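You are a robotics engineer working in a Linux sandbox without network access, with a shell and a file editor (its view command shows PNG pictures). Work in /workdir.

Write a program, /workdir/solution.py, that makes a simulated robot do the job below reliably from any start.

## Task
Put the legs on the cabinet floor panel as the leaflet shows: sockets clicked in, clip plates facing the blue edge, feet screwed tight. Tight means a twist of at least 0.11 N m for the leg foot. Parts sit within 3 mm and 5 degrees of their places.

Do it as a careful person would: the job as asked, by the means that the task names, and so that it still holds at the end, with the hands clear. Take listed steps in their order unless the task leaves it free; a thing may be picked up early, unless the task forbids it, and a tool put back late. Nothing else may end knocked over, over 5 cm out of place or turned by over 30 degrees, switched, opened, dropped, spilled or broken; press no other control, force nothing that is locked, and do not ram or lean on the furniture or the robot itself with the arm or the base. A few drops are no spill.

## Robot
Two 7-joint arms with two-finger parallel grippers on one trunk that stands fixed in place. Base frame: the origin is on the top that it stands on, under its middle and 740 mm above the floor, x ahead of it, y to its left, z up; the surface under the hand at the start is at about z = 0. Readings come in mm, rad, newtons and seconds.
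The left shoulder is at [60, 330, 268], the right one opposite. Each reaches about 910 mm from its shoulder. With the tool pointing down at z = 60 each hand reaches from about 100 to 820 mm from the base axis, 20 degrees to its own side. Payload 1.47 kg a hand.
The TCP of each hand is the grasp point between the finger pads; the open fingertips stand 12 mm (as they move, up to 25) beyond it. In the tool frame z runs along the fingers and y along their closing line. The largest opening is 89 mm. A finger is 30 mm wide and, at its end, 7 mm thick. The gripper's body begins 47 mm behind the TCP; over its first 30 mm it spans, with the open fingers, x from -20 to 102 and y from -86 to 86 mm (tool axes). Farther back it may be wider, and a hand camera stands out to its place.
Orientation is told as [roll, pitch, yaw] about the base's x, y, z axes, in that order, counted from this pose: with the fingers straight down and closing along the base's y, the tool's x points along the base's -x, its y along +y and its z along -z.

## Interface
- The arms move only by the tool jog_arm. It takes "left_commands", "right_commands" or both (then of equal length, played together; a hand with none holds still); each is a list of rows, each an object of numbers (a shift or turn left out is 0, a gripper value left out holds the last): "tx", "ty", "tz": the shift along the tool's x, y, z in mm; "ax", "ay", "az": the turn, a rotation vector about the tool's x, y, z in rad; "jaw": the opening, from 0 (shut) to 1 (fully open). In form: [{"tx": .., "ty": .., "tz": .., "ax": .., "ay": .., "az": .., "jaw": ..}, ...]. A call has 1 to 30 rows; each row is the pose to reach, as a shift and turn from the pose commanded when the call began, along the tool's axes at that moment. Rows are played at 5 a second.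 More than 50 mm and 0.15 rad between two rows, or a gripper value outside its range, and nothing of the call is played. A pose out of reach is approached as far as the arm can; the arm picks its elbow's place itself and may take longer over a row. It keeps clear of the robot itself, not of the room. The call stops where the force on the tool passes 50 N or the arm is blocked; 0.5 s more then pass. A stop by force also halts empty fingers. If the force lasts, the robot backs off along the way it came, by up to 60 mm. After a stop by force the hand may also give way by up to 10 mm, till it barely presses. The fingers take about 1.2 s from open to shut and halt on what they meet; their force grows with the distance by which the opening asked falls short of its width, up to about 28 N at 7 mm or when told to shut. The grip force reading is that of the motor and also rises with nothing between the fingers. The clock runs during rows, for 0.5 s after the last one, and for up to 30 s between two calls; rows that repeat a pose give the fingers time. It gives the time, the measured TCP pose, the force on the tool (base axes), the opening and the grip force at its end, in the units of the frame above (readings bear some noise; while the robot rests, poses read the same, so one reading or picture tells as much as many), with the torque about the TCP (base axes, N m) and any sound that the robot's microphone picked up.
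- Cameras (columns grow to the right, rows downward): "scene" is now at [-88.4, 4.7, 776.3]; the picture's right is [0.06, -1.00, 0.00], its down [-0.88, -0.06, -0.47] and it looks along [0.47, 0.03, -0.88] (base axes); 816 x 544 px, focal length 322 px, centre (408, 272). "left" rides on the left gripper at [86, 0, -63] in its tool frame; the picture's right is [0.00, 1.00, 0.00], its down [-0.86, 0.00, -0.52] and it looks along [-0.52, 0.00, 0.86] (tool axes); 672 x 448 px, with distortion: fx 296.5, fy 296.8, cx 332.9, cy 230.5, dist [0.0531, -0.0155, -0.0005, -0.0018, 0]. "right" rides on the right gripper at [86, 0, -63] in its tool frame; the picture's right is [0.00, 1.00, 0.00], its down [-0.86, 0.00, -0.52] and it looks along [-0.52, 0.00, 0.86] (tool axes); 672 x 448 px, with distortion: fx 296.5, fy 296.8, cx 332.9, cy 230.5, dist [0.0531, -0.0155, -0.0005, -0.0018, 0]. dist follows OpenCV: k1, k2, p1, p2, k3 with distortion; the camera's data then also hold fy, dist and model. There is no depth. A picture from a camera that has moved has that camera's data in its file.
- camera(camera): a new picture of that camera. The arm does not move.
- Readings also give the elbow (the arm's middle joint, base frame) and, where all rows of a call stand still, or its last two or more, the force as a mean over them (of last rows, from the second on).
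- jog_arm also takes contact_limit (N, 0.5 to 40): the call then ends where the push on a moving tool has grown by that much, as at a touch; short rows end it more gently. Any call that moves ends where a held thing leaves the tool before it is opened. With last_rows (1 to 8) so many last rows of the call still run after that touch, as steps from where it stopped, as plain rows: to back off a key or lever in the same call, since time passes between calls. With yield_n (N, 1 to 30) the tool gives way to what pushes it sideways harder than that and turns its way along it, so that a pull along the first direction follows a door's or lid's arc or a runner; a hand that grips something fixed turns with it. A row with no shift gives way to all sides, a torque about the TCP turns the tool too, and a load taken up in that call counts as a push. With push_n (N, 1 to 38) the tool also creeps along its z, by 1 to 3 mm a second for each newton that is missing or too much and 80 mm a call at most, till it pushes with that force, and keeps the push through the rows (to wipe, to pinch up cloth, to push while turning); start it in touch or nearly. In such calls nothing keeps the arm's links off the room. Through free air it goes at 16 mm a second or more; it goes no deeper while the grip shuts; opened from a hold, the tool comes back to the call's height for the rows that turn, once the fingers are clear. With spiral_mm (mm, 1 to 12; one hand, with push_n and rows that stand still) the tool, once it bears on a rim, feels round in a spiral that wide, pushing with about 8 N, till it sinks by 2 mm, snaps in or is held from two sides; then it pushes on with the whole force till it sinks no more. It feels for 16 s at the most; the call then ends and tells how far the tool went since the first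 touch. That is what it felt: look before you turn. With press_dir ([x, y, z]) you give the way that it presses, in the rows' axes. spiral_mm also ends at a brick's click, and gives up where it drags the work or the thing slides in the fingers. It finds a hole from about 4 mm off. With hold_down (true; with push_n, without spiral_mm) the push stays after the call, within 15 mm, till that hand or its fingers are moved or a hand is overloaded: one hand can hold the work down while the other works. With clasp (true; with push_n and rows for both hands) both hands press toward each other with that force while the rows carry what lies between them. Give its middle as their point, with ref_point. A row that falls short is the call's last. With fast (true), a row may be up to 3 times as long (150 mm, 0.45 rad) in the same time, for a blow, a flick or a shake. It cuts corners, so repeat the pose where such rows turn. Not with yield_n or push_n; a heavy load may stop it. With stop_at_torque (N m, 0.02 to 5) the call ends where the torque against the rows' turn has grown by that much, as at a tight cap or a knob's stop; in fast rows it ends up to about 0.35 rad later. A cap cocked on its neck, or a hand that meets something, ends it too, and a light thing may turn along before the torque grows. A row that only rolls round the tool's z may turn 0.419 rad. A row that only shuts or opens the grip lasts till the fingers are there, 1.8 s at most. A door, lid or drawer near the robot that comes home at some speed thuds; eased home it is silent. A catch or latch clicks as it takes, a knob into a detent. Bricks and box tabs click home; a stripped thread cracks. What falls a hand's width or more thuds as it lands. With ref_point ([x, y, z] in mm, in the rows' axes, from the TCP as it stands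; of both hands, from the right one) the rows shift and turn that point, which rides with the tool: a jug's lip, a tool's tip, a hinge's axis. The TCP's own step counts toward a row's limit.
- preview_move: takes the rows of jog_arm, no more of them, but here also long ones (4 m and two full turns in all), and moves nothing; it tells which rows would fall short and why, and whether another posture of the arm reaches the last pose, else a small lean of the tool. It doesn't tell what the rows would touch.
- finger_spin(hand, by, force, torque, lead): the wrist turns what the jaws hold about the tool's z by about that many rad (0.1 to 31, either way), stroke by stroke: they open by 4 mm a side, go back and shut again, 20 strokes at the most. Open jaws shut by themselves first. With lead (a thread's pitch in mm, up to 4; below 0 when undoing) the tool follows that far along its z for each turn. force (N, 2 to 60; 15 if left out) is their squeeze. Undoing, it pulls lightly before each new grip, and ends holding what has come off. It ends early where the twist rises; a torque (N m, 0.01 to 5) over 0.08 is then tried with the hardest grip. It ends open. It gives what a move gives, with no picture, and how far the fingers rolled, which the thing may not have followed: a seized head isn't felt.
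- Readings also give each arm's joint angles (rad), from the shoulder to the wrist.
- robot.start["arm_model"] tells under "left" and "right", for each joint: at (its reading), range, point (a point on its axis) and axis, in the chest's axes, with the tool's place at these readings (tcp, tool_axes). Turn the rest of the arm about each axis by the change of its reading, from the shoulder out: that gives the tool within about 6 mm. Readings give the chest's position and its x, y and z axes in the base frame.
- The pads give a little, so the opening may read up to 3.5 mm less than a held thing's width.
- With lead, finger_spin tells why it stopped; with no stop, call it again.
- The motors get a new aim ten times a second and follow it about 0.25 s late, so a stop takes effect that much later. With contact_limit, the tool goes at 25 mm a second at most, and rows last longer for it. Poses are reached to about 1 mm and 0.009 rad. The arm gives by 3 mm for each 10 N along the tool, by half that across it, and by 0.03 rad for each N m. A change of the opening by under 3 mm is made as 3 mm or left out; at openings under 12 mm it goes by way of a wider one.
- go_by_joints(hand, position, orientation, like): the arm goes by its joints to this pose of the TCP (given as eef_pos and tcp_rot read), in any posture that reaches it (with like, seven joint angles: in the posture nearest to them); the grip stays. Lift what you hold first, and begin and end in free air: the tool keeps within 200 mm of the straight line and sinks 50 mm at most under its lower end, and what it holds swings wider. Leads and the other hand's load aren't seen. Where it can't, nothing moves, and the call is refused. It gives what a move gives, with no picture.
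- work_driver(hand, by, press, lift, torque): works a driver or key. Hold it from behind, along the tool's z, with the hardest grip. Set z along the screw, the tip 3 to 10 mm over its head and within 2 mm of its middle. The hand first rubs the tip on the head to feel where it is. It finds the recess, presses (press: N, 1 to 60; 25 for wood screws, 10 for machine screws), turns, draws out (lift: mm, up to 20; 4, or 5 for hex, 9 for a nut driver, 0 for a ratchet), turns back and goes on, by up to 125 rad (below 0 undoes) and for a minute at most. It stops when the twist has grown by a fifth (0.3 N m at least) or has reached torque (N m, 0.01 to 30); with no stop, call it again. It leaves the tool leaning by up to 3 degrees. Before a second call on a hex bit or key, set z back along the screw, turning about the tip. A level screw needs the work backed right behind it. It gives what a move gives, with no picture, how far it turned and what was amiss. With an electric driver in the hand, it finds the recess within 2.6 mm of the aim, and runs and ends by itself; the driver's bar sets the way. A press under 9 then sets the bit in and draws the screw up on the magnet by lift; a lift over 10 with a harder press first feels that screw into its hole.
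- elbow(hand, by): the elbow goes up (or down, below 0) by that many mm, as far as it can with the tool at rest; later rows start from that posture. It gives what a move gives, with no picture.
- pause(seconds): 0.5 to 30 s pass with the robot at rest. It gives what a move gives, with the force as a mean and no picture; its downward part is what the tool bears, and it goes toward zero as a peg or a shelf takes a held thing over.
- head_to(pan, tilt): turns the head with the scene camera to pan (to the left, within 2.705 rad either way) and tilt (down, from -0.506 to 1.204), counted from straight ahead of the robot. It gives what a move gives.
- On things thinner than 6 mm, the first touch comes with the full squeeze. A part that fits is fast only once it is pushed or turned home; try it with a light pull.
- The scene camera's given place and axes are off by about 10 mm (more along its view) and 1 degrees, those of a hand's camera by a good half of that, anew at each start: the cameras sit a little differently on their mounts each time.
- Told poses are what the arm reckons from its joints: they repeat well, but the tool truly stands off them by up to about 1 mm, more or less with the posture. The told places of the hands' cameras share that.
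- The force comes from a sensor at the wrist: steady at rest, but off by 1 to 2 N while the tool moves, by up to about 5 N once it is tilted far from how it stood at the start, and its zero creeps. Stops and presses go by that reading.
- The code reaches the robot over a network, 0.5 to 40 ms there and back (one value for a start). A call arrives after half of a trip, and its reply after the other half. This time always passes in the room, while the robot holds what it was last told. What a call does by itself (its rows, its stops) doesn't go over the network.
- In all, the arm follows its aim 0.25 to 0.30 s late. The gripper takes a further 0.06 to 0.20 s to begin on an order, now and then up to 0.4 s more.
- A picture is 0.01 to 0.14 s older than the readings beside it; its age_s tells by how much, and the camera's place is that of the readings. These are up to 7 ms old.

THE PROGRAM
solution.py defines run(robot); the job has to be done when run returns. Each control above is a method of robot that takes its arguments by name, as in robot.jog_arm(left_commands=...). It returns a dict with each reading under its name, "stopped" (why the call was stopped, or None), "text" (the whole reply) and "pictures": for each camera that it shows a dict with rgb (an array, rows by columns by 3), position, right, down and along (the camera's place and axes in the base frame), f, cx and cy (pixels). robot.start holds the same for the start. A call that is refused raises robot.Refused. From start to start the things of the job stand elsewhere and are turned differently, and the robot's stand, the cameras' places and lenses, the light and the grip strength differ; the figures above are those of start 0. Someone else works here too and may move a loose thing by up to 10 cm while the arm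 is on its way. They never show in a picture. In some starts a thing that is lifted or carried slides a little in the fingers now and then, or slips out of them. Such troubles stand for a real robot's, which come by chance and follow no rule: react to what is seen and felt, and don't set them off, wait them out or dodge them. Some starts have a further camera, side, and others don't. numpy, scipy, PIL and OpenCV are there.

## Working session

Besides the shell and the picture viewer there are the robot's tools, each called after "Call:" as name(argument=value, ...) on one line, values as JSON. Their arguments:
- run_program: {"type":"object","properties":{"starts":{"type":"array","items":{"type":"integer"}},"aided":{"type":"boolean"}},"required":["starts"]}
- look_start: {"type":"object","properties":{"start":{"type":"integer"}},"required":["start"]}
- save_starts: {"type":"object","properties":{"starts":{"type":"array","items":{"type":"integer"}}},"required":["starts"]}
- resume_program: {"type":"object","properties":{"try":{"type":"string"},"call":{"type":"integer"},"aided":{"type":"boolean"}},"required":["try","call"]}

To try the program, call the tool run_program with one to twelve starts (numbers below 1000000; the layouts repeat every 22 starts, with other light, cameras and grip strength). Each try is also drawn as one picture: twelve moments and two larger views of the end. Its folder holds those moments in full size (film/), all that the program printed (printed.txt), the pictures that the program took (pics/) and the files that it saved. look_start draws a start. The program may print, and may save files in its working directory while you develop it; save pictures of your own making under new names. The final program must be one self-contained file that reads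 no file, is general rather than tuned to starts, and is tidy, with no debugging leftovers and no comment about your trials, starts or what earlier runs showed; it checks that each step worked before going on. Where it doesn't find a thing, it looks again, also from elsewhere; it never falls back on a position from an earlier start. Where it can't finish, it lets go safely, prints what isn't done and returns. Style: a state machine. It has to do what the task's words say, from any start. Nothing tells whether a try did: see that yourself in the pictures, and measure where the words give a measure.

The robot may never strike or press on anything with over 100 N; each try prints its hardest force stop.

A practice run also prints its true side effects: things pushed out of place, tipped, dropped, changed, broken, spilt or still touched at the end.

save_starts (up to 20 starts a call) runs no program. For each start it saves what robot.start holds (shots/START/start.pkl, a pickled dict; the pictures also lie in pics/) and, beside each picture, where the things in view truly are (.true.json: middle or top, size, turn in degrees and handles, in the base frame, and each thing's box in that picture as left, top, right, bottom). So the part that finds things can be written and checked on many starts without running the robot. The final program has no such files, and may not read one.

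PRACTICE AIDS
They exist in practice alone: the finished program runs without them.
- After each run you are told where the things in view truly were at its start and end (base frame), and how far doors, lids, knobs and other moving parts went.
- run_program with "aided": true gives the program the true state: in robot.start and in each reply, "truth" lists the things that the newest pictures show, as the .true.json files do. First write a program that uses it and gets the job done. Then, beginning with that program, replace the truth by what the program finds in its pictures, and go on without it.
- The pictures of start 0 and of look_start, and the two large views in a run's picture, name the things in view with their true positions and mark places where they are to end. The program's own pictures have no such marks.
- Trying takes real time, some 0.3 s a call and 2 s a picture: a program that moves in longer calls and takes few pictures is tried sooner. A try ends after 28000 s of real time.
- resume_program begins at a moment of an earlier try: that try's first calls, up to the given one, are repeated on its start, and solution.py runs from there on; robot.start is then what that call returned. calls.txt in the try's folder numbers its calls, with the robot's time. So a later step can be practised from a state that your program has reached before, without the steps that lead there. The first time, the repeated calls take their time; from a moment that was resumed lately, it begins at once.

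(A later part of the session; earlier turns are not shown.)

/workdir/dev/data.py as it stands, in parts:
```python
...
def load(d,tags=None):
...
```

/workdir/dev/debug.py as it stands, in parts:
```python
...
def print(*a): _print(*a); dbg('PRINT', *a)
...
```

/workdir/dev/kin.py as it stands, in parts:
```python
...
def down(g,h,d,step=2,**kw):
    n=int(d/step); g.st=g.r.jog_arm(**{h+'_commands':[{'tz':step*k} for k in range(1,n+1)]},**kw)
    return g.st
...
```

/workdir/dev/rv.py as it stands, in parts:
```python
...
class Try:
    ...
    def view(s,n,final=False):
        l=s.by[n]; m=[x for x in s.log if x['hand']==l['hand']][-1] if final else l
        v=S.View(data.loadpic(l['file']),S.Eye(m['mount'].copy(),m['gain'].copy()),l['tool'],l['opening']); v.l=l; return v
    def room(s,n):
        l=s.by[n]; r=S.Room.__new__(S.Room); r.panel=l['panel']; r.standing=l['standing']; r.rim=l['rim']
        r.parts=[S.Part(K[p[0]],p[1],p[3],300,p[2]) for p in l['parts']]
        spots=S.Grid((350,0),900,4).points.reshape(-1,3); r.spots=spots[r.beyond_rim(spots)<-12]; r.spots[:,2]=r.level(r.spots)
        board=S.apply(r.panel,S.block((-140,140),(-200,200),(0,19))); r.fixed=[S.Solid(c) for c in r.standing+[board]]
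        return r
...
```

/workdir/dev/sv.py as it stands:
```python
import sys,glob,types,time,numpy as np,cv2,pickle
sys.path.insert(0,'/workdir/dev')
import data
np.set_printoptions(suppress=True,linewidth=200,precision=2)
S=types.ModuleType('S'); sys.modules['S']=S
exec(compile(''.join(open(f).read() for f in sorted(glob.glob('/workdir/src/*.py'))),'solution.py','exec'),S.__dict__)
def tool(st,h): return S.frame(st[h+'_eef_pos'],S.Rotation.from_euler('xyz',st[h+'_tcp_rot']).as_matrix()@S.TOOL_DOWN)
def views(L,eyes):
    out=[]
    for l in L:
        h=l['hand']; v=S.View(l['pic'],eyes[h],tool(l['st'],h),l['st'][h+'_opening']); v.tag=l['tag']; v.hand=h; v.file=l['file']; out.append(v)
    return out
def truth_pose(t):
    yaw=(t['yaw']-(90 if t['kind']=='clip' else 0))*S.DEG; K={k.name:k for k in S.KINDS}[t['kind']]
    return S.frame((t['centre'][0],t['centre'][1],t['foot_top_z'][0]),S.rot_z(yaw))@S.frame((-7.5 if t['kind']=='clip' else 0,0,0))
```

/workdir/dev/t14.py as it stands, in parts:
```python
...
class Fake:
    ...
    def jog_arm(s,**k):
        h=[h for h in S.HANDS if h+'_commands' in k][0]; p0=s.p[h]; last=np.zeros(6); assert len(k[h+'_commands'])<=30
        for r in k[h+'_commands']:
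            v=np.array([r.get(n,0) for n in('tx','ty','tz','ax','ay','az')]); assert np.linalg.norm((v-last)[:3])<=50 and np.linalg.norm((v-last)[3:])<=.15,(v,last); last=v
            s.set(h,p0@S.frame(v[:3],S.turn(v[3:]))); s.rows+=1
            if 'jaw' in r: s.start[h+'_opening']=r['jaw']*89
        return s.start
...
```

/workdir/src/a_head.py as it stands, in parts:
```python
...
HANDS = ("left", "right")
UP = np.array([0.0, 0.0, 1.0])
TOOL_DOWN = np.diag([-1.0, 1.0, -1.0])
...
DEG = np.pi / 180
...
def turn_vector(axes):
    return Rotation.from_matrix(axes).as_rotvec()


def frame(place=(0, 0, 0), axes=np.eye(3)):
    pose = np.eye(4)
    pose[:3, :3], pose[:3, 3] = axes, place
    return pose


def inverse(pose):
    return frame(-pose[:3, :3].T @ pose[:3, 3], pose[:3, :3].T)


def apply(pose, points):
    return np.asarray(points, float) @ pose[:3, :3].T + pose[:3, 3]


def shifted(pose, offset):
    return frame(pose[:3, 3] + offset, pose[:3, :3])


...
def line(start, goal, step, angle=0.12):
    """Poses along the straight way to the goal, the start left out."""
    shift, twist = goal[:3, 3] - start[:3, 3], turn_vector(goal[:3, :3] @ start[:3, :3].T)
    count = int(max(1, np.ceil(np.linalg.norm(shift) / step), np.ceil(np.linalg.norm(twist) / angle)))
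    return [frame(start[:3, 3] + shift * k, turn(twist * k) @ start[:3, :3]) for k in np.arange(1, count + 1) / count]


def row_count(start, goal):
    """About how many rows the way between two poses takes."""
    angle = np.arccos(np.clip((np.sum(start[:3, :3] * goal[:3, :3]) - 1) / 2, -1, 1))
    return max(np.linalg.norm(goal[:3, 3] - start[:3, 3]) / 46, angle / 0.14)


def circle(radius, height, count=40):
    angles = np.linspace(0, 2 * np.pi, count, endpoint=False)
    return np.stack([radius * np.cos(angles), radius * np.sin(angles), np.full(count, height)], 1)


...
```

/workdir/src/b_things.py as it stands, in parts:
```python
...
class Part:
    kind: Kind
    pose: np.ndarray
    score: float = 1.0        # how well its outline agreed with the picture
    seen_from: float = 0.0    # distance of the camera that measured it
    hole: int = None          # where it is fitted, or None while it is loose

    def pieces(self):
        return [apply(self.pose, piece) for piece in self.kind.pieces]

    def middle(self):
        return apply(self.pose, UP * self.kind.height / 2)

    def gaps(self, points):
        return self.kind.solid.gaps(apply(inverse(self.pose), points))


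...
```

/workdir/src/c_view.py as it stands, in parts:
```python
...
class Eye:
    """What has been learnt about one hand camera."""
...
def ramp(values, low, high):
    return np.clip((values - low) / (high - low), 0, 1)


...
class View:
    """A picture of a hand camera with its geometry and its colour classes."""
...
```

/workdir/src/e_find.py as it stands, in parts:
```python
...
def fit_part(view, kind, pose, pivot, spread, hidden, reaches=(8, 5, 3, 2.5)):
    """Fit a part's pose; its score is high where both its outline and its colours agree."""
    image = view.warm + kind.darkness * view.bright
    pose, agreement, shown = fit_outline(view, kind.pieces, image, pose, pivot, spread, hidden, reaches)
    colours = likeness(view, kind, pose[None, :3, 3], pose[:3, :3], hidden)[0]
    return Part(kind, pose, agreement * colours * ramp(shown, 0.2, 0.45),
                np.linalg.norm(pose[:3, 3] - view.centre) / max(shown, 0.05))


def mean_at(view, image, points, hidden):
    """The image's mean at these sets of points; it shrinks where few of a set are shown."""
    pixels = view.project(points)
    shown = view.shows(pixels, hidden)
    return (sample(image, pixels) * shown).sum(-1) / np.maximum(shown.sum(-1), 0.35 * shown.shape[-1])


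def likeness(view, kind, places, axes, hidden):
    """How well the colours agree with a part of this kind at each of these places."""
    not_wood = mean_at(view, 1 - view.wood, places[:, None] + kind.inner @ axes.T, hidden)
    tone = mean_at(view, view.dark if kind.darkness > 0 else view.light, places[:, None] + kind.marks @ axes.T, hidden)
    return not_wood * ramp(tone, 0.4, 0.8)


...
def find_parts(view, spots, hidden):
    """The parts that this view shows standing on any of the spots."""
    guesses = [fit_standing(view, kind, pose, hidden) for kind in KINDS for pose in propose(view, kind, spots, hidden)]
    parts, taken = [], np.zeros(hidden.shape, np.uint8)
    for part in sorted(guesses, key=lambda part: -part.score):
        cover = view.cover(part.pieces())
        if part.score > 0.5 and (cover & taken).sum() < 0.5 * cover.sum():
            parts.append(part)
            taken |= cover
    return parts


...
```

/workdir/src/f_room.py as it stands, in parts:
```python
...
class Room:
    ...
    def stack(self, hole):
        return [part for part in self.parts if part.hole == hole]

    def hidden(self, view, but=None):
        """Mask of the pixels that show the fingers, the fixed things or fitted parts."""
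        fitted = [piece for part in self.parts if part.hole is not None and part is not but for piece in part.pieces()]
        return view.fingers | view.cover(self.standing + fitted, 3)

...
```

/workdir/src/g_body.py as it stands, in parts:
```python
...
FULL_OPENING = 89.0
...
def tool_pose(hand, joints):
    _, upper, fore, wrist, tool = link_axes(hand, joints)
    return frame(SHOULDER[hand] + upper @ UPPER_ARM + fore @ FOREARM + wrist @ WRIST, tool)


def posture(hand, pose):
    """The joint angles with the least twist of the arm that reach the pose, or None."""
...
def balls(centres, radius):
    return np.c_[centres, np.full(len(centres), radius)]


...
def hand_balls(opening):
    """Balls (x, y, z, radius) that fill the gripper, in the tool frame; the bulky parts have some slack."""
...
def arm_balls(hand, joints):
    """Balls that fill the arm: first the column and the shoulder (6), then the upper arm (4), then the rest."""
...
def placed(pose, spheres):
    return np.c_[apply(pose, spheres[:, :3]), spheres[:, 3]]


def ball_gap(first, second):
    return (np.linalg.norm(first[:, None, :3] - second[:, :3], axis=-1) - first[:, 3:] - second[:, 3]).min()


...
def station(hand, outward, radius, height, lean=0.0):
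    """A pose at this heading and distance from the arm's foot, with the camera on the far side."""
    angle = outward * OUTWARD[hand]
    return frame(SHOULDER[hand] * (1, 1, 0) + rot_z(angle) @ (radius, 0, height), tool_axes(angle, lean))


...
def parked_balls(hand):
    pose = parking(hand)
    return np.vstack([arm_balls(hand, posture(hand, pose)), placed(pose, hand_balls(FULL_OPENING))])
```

View /workdir/view/a.png

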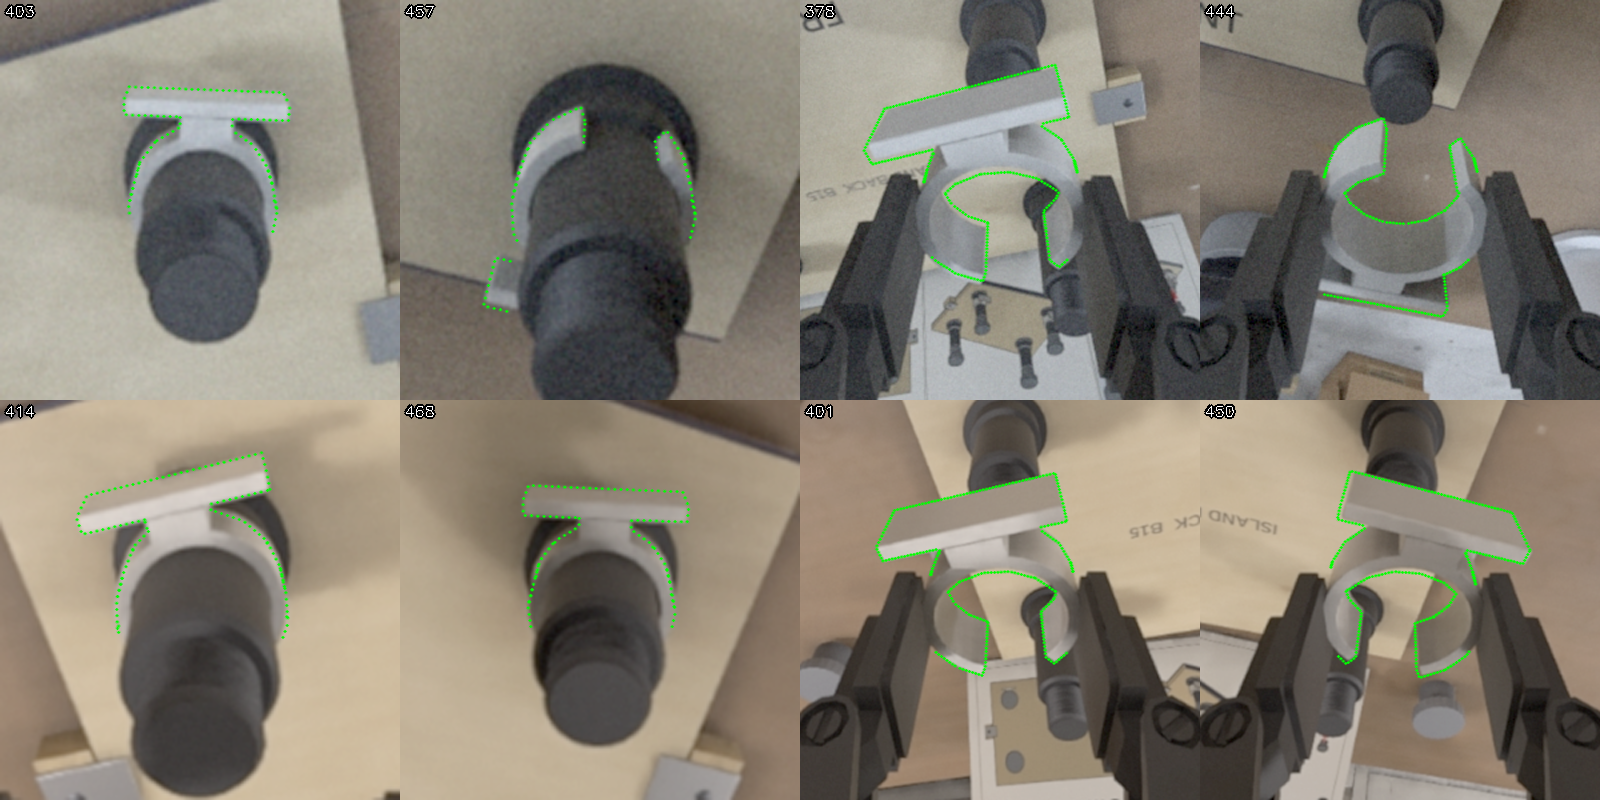

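```bash
cd /workdir && cp -r src /tmp/src_v1 && cat > src/h_arm.py <<'EOF'
# ------------------------------------------------------------------------------ moving an arm

ROWS_PER_CALL = 18
WAY_MARGIN = 30.0    # the room that a way should have
FLIGHT_GAP = 10.0    # the room that a way by the joints must have
LEAST_GAP = 1.0      # the room that a straight way must have
ROBOT_SLACK = 14.0   # further room between the parts of the robot
LIFTS = (25, 55, 110, 170, 240)
GIVE = 0.25          # mm for each N that the hand pushes with, a little less than it truly gives


class Setback(Exception):
    """A step did not go as planned."""


class Arm:
    """One arm with its gripper, its camera and what it holds."""

    def __init__(self, robot, hand, readings):
        self.robot, self.hand, self.readings = robot, hand, readings
        self.eye = Eye()
        self.room = None
        self.load = None           # the part in the fingers, with its pose in the tool frame
        self.width = 0.0           # the opening with which it was gripped
        self.zero = np.zeros(6)    # force and torque as they read with the hand free
        self.sounds = ""           # what was heard since the hand was last free
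        self.barred = []           # poses that the arm failed to reach

    # Readings

    def read(self, name):
        return np.array(self.readings[f"{self.hand}_{name}"], float)

    def pose(self):
        return frame(self.read("eef_pos"), Rotation.from_euler("xyz", self.read("tcp_rot")).as_matrix() @ TOOL_DOWN)

    def opening(self):
        return float(self.read("opening"))

    def wrench(self):
        return np.r_[self.read("contact_force"), self.read("ft_torque")] - self.zero

    def tare(self):
        self.zero, self.sounds = self.zero + self.wrench(), ""

    def holds(self):
        return self.load is not None and self.opening() > self.width - 7

    def look(self):
        picture = self.robot.camera(camera=self.hand)["pictures"][self.hand]
        return View(picture, self.eye, self.pose(), self.opening())

    # Plain moves

    def call(self, control, **arguments):
        """Use one of the robot's controls; tells why the robot stopped, if it did."""
        try:
            reply = getattr(self.robot, control)(**arguments)
        except self.robot.Refused as refusal:
            raise Setback(f"{control} was refused: {refusal}") from None
        self.readings.update(reply)
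        self.sounds += str(reply.get("heard") or "")
        if self.load and not self.holds():
            raise Setback(f"the {self.load.kind.name} slipped out of the fingers")
        return reply["stopped"]

    def play(self, rows, **options):
        return self.call("jog_arm", **{f"{self.hand}_commands": rows}, **options)

    def follow(self, poses, **options):
        """Go through the poses; tells why the robot stopped, if it did."""
        for first in range(0, len(poses), ROWS_PER_CALL):
            batch = line(self.pose(), poses[first], 48, 0.14) + poses[first + 1:first + ROWS_PER_CALL]
            steps = [inverse(self.pose()) @ pose for pose in batch]
            stopped = self.play([row(step[:3, 3], turn_vector(step[:3, :3])) for step in steps], **options)
            if stopped:
                return stopped
        return None

    def arrive(self, goal, stopped):
        if stopped or row_count(self.pose(), goal) > 0.35:
            self.barred.append(goal)
            raise Setback(f"the {self.hand} arm did not arrive: {stopped or 'it fell short'}")

    def go(self, poses):
        self.arrive(poses[-1], self.follow(poses))

    def move(self, pose, step=25):
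        self.go(line(self.pose(), pose, step))

    def fly(self, pose):
        """Go by the joints, through free air, and end in the plain posture."""
        angles = Rotation.from_matrix(pose[:3, :3] @ TOOL_DOWN).as_euler("xyz")
        try:
            stopped = self.call("go_by_joints", hand=self.hand, position=pose[:3, 3].tolist(),
                                orientation=angles.tolist(), like=posture(self.hand, pose).tolist())
        except Setback:
            if not self.load or self.holds():
                self.barred.append(pose)
            raise
        self.arrive(pose, stopped)

    def grip(self, opening):
        self.play([{"jaw": float(np.clip(opening / FULL_OPENING, 0, 1))}])

    def release(self, room=12):
        self.load = None
        self.grip(self.opening() + room)

    # Fine moves: the arm's aim moves in whole millimetres, so these count from the aim, not from the reading

    def nudge(self, offsets, **options):
        return self.play([row(offset @ self.pose()[:3, :3]) for offset in offsets], **options)

    def align(self, point, goal):
        """Bring a point of the tool over the goal."""
        for _ in range(3):
            step = np.round(goal - apply(self.pose(), point)) * (1, 1, 0)
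            if not step.any():
                break
            self.nudge([step, step])

    def feel(self, offset, step, limit):
        """Shift slowly by the offset; tells whether the hand met something."""
        count = int(np.ceil(np.linalg.norm(offset) / step))
        for rows in np.array_split(np.ones(count), int(np.ceil(count / 30))):
            if self.nudge(np.outer(rows.cumsum(), offset / count), contact_limit=limit):
                return True
        return False

    def lower(self, level, limit):
        """Lower the TCP to this level, past any rubbing, or till the hand bears on something."""
        for _ in range(8):
            depth = self.pose()[2, 3] - level
            if depth < 1 or not self.feel(-UP * depth, 1, limit):
                break
            self.nudge([-UP * min(1 + limit / 2, 3)] * 3)
            if self.wrench()[2] > 2.5:
                break

    def unload(self):
        """Rise till the hand hardly pushes down."""
        for _ in range(5):
            if self.wrench()[2] < 4:
                break
            self.nudge([UP * GIVE * self.wrench()[2]] * 2)

    # Planning

    def hand_gaps(self, poses, opening, skip=(), load=None, floor=0.0):
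        """For each pose, the room around the gripper and its load."""
        spheres = hand_balls(opening)
        if load:
            spheres = np.vstack([spheres, balls(apply(load.pose, np.vstack(load.kind.pieces)[::5]), 0)])
        points = np.stack([apply(pose, spheres[:, :3]) for pose in poses])
        return (np.minimum(self.room.gaps(points, skip), points[..., 2] - floor) - spheres[:, 3]).min(1)

    def gaps(self, poses, opening, skip=(), load=None, postures=None, floor=0.0):
        """For each pose, the room around the arm, the other one being parked; none if any pose is out of reach."""
        postures = postures or [posture(self.hand, pose) for pose in poses]
        if any(joints is None for joints in postures) or any(row_count(pose, barred) < 0.7
                                                             for pose in poses for barred in self.barred):
            return np.full(len(poses), -np.inf)
        other = parked_balls(HANDS[1 - HANDS.index(self.hand)])
        arms = np.stack([arm_balls(self.hand, joints) for joints in postures])
        hands = [placed(pose, hand_balls(opening)) for pose in poses]
        robot = [min(ball_gap(np.vstack([hand, arm]), other), ball_gap(hand, arm[:10]))
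                 for arm, hand in zip(arms, hands)]
        return np.min([self.hand_gaps(poses, opening, skip, load, floor), np.array(robot) - ROBOT_SLACK,
                       (self.room.gaps(arms[:, 9:, :3]) - arms[:, 9:, 3]).min(1)], 0)

    def way_cost(self, start, goal, straight, least):
        """What the lack of room costs between two stops, each a pose with its joint angles."""
        if straight:
            gaps = self.gaps(line(start[0], goal[0], 30), self.opening(), load=self.load)
        else:
            postures = list(np.linspace(start[1], goal[1], int(1.5 * row_count(start[0], goal[0])) + 3))
            gaps = self.gaps([tool_pose(self.hand, joints) for joints in postures], self.opening(), (), self.load,
                             postures, self.room.canopy())
        return np.where(gaps < least, np.inf, np.maximum(WAY_MARGIN - gaps, 0) / 3).sum()

    def route(self, goal):
        """A short and roomy way to the goal, or None: the pose to rise to first, and the poses to fly to."""
        def stops(poses):
            return [stop for stop in ((pose, posture(self.hand, pose)) for pose in poses) if stop[1] is not None]

        here, end = (self.pose(), self.read("joint angles")), (goal, posture(self.hand, goal))
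        if end[1] is None:
            return None
        least = min(LEAST_GAP, self.gaps([here[0]], self.opening(), (), self.load, [here[1]])[0] - 1)
        ups, downs = ([stop] + stops(shifted(stop[0], UP * lift) for lift in LIFTS) for stop in (here, end))
        middles = [[]] + [[stop] for stop in stops(station(self.hand, outward * DEG, radius, height)
                                                   for outward in (30, -10, -50, -85)
                                                   for radius in (280, 420, 560) for height in (240, 360))]
        ways = [[here, up, *middle, down, end] for up in ups for down in downs for middle in middles]
        lengths = [3 * len(way) + sum(row_count(a[0], b[0]) for a, b in zip(way, way[1:])) for way in ways]
        known, best = {}, (np.inf, None)
        for index in np.argsort(lengths):
            cost, way = lengths[index], ways[index]
            for number, (a, b) in enumerate(zip(way, way[1:])):
                straight = number in (0, len(way) - 2)
                key = (id(a), id(b), straight)
                if cost < best[0] and a is not b:
                    if key not in known:
                        known[key] = self.way_cost(a, b, straight, least if straight else FLIGHT_GAP)
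                    cost += known[key]
            if cost < best[0]:
                best = (cost, [stop[0] for stop in way[1:-1]])
        return best[1]

    def travel(self, goal):
        """Go to the goal: straight if it is near, else up, across by the joints, and down."""
        near = row_count(self.pose(), goal) < 2.5
        if not (near and self.gaps(line(self.pose(), goal, 15), self.opening(), load=self.load).min() > FLIGHT_GAP):
            for _ in range(3):
                stops = self.route(goal)
                if stops is None:
                    self.barred.append(goal)
                    raise Setback(f"the {self.hand} arm has no free way")
                if row_count(self.pose(), stops[0]) < 0.1:
                    break
                self.move(stops[0])
            for pose in stops[1:]:
                self.fly(pose)
        if row_count(self.pose(), goal) > 0.1:
            self.move(goal)


EOF
python3 - <<'EOF'
p='/workdir/src/a_head.py'; s=open(p).read()
s=s.replace('''def circle(radius''','''def row(shift, twist=(0, 0, 0)):
    """One row of jog_arm."""
    return dict(zip(("tx", "ty", "tz", "ax", "ay", "az"), map(float, (*shift, *twist))))


def circle(radius''')
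open(p,'w').write(s)

p='/workdir/src/b_things.py'; s=open(p).read()
s=s.replace('''    hole: int = None          # where it is fitted, or None while it is loose
''','''    hole: int = None          # where it is fitted, or None while it is loose
    fast: bool = False        # a socket has clicked, a foot is tight
    done: bool = False        # it was seen to sit as it should
''')
open(p,'w').write(s)

p='/workdir/src/e_find.py'; s=open(p).read()
s=s.replace('''    """Fit a part's pose; its score is high where both its outline and its colours agree."""''','''    """Fit a part's pose; its score is high where its outline lies on edges, with no wood inside."""''')
s=s.replace('''    colours = likeness(view, kind, pose[None, :3, 3], pose[:3, :3], hidden)[0]
    return Part(kind, pose, agreement * colours * ramp(shown, 0.2, 0.45),''','''    not_wood = mean_at(view, 1 - view.wood, apply(pose, kind.inner), hidden)
    return Part(kind, pose, agreement * not_wood * ramp(shown, 0.2, 0.45),''')
s=s.replace('''    not_wood = mean_at(view, 1 - view.wood, places[:, None] + kind.inner @ axes.T, hidden)
    tone = mean_at(view, view.dark if kind.darkness > 0 else view.light, places[:, None] + kind.marks @ axes.T, hidden)
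    return not_wood * ramp(tone, 0.4, 0.8)
''','''    not_wood = mean_at(view, 1 - view.wood, places[:, None] + kind.inner @ axes.T, hidden)
    return not_wood * right_tone(view, kind, places[:, None] + kind.marks @ axes.T, hidden)
''')
s=s.replace('''def likeness(view''','''def right_tone(view, kind, marks, hidden):
    return ramp(mean_at(view, view.dark if kind.darkness > 0 else view.light, marks, hidden), 0.4, 0.8)


def likeness(view''')
s=s.replace('''    parts, taken = [], np.zeros(hidden.shape, np.uint8)
''','''    for part in guesses:
        part.score *= right_tone(view, part.kind, apply(part.pose, part.kind.marks), hidden)
    parts, taken = [], np.zeros(hidden.shape, np.uint8)
''')
open(p,'w').write(s)
EOF
```

```text
(no output)
```

```bash
cd /workdir && cat dev/t14.py | head -70; cat dev/t17.py; python3 -c "
import pickle; w=pickle.load(open('dev/world.pkl','rb')); print(type(w), len(w)); k=list(w)[0] if isinstance(w,dict) else 0; print(str(w[k])[:900])"
```

```text
from sv import *
C=pickle.load(open('cal.pkl','rb')); R=data.survey_runs(); K={k.name:k for k in S.KINDS}
try: W=pickle.load(open('world.pkl','rb'))
except Exception:
    W=[]
    for d in R:
        L,T=data.load(d,['top0','top35','top-35','park']); eyes={h:S.Eye(*C[d]['eyes'][h]) for h in S.HANDS}; V=views(L,eyes); P=C[d]['panel']
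        W.append((P,S.find_leaflet(V,P),S.find_table(V,P),T))
    pickle.dump(W,open('world.pkl','wb'))
class Fake:
    class Refused(Exception): pass
    def __init__(s):
        s.start={'stopped':None}; s.p={}; s.rows=0
        for h in S.HANDS: s.set(h,S.parking(h)); s.start[h+'_opening']=89.
    def set(s,h,p):
        s.p[h]=p; q=S.posture(h,p); q=s.start[h+'_joint angles'] if q is None else q
        s.start.update({h+'_eef_pos':p[:3,3],h+'_tcp_rot':S.Rotation.from_matrix(p[:3,:3]@S.TOOL_DOWN).as_euler('xyz'),h+'_joint angles':q})
    def jog_arm(s,**k):
        h=[h for h in S.HANDS if h+'_commands' in k][0]; p0=s.p[h]; last=np.zeros(6); assert len(k[h+'_commands'])<=30
        for r in k[h+'_commands']:
            v=np.array([r.get(n,0) for n in('tx','ty','tz','ax','ay','az')]); assert np.linalg.norm((v-last)[:3])<=50 and np.linalg.norm((v-last)[3:])<=.15,(v,last); last=v
            s.set(h,p0@S.frame(v[:3],S.turn(v[3:]))); s.rows+=1
            if 'jaw' in r: s.start[h+'_opening']=r['jaw']*89
        return s.start
    def go_by_joints(s,hand,position,orientation,like): s.set(hand,S.tool_pose(hand,np.array(like))); return s.start
def sim(k,verbose=False):
    P,lf,tb,T=W[k]; room=S.Room(P,lf,tb); room.parts=[S.Part(K[t['kind']],truth_pose(t)) for t in T if t['kind']!='leaflet']
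    rb=Fake(); J=S.Job(rb); J.room=room
    for a in J.arms: a.room=room
    out=[]; t0=time.time()
    for it in range(30):
        st=J.choose()
        if st.__name__!='pick': out.append(st.__name__); break
        arm,part,g=J.arm,J.part,J.grip; tag=f"{arm.hand[0]}{part.kind.name[0].upper()}"
        try:
            arm.grip(g.opening); pose=part.pose@g.pose; arm.travel(S.backed(pose,S.HOVER)); arm.move(pose); arm.grip(g.width); room.parts.remove(part); arm.load=S.Part(part.kind,S.inverse(g.pose)); arm.width=g.width; arm.go(S.lift_way(pose))
            if J.hole is None:
                rest=S.best_rest(arm,arm.load,J.openings); arm.travel(S.lift_way(rest@g.pose)[-1]); arm.load=None; room.parts.append(S.Part(part.kind,rest)); tag+=f"~{g.lean/S.DEG:.0f}w{g.width:.0f}"
            else:
                a=S.best_turn(arm,arm.load,J.hole); seat=S.seat_pose(room,part.kind,J.hole)@S.frame(axes=S.rot_z(a)); arm.travel(S.shifted(seat,S.UP*(part.kind.rim-part.kind.seat+S.HOVER_AT_PLACE))@g.pose)
                arm.load=None; room.parts.append(S.Part(part.kind,seat,hole=J.hole)); tag+=str(J.hole)+(f'/{g.lean/S.DEG:.0f}' if g.lean else '')
            if g.room<12: tag+=f"({g.room-(g.opening-g.width)/2:.0f}/{g.opening-g.width:.0f})"
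        except S.Setback as e: out.append(tag+str(part.pose[:2,3].round())+str(e)); break
        out.append(tag)
    print(k,' '.join(out),f'rows {rb.rows} {time.time()-t0:.0f}s',[(p.kind.name,p.pose[:2,3].round().tolist()) for p in room.loose() if p.kind is J.open_steps()[0][0]] if J.open_steps() else '',flush=True)
    return J
if __name__=='__main__':
    for k in [int(a) for a in sys.argv[1:]] or range(22): sim(k)
from t14 import *
def why(arm,pose,opening,skip=(),load=None):
    q=S.posture(arm.hand,pose)
    if q is None: return 'noIK'
    other=S.parked_balls('left' if arm.hand=='right' else 'right')
    A,H=S.arm_balls(arm.hand,q),S.placed(pose,S.hand_balls(opening))
    return f"p{pose[:3,3].round()} q7 {q[6]:.1f} hand {arm.hand_gaps([pose],opening,skip,load)[0]:.0f} arm {(arm.room.gaps(A[9:,:3])-A[9:,3]).min():.0f} other {S.ball_gap(np.vstack([H,A]),other):.0f} self {S.ball_gap(H,A[:10]):.0f}"
old=S.Arm.travel
def travel(self,goal):
    try: old(self,goal)
    except S.Setback:
        start,op=self.pose(),self.opening(); print(' start',why(self,start,op,load=self.load)); print(' goal',why(self,goal,op,load=self.load))
        raise
S.Arm.travel=travel
if __name__=='__main__':
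    for k in [int(a) for a in sys.argv[1:]]: sim(k)
<class 'list'> 22
(array([[ 9.99999734e-01, -7.29103440e-04,  0.00000000e+00,
         3.59881022e+02],
       [ 7.29103440e-04,  9.99999734e-01,  0.00000000e+00,
         7.00727317e+01],
       [ 0.00000000e+00,  0.00000000e+00,  1.00000000e+00,
         0.00000000e+00],
       [ 0.00000000e+00,  0.00000000e+00,  0.00000000e+00,
         1.00000000e+00]]), array([[ 9.99999734e-01, -7.29103440e-04,  0.00000000e+00,
         6.04853251e+02],
       [ 7.29103440e-04,  9.99999734e-01,  0.00000000e+00,
         1.08251352e+02],
       [ 0.00000000e+00,  0.00000000e+00,  1.00000000e+00,
         0.00000000e+00],
       [ 0.00000000e+00,  0.00000000e+00,  0.00000000e+00,
         1.00000000e+00]]), array([[ -64., -528.],
       [ 728., -528.],
       [ 728.,  672.],
       [ -64.,  672.]], dtype=float32), [{'name': 'cabinet leg', 'centre': [295.0, 476.0, 52.0], 'size': [38.0, 38.0, 104.0], 'yaw': -79.0, 'tilt'
```

```bash
cd /workdir && for s in 0 1; do awk '/^== /{st=$2} st=="check" && /fit/{print}' runs/023_start$s/debug.txt | sed 's/in tool.*moved//' ; done
```

```text
  fit socket s1.00 sp0.4  [0.4, -0.1, -1.5] [0.0, 0.2, 0.0]
  fit socket s1.00 sp0.4  [-0.3, -0.4, -1.5] [0.2, -0.1, 0.0]
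  fit socket s1.00 sp0.4  [0.1, 0.0, -1.0] [-0.0, 0.0, -0.0]
  fit socket s0.93 sp0.4  [-0.2, 0.3, -1.1] [-0.1, -0.1, 0.0]
  fit leg s1.00 sp0.4  [0.0, -0.1, -0.9] [0.1, 0.0, -0.0]
  fit leg s1.00 sp0.4  [-0.1, 0.0, -0.5] [-0.0, -0.1, 0.0]
  fit leg s1.00 sp0.4  [0.1, -0.0, -0.9] [-0.0, 0.2, -0.0]
  fit leg s1.00 sp0.4  [0.0, -0.0, -0.1] [0.0, 0.1, -0.0]
  fit clip s0.00 sp0.4  [-0.4, -0.0, 1.8] [0.0, -0.2, -17.5]
  fit clip s0.00 sp0.4  [-0.0, -0.1, -1.2] [0.1, 0.1, -0.8]
  fit socket s1.00 sp0.4  [0.1, 0.1, -1.3] [-0.0, 0.0, 0.0]
  fit socket s1.00 sp0.4  [0.2, 0.1, -1.2] [-0.0, 0.1, -0.0]
  fit socket s1.00 sp0.4  [0.4, -0.1, -1.5] [0.1, 0.1, -0.0]
  fit socket s1.00 sp0.4  [-0.0, -0.3, -0.8] [0.1, -0.0, -0.0]
  fit leg s0.99 sp0.4  [0.1, 0.1, -0.2] [-0.1, 0.1, -0.0]
  fit leg s1.00 sp0.4  [-0.1, 0.0, -0.0] [-0.1, -0.2, 0.0]
  fit leg s0.99 sp0.4  [-0.0, 0.0, -0.3] [-0.0, -0.0, 0.0]
  fit leg s1.00 sp0.4  [0.0, 0.0, -0.6] [-0.0, 0.0, 0.0]
  fit clip s0.00 sp0.4  [-0.3, -0.0, 0.9] [0.0, -0.1, -0.8]
  fit clip s0.00 sp0.4  [-0.0, 0.0, 0.2] [-0.0, -0.0, -1.7]
  fit foot s1.00 sp0.4  [-0.1, -0.0, 0.4] [0.0, -0.1, -0.0]
  fit foot s1.00 sp0.4  [0.1, -0.1, -0.0] [0.1, 0.2, 0.0]
```

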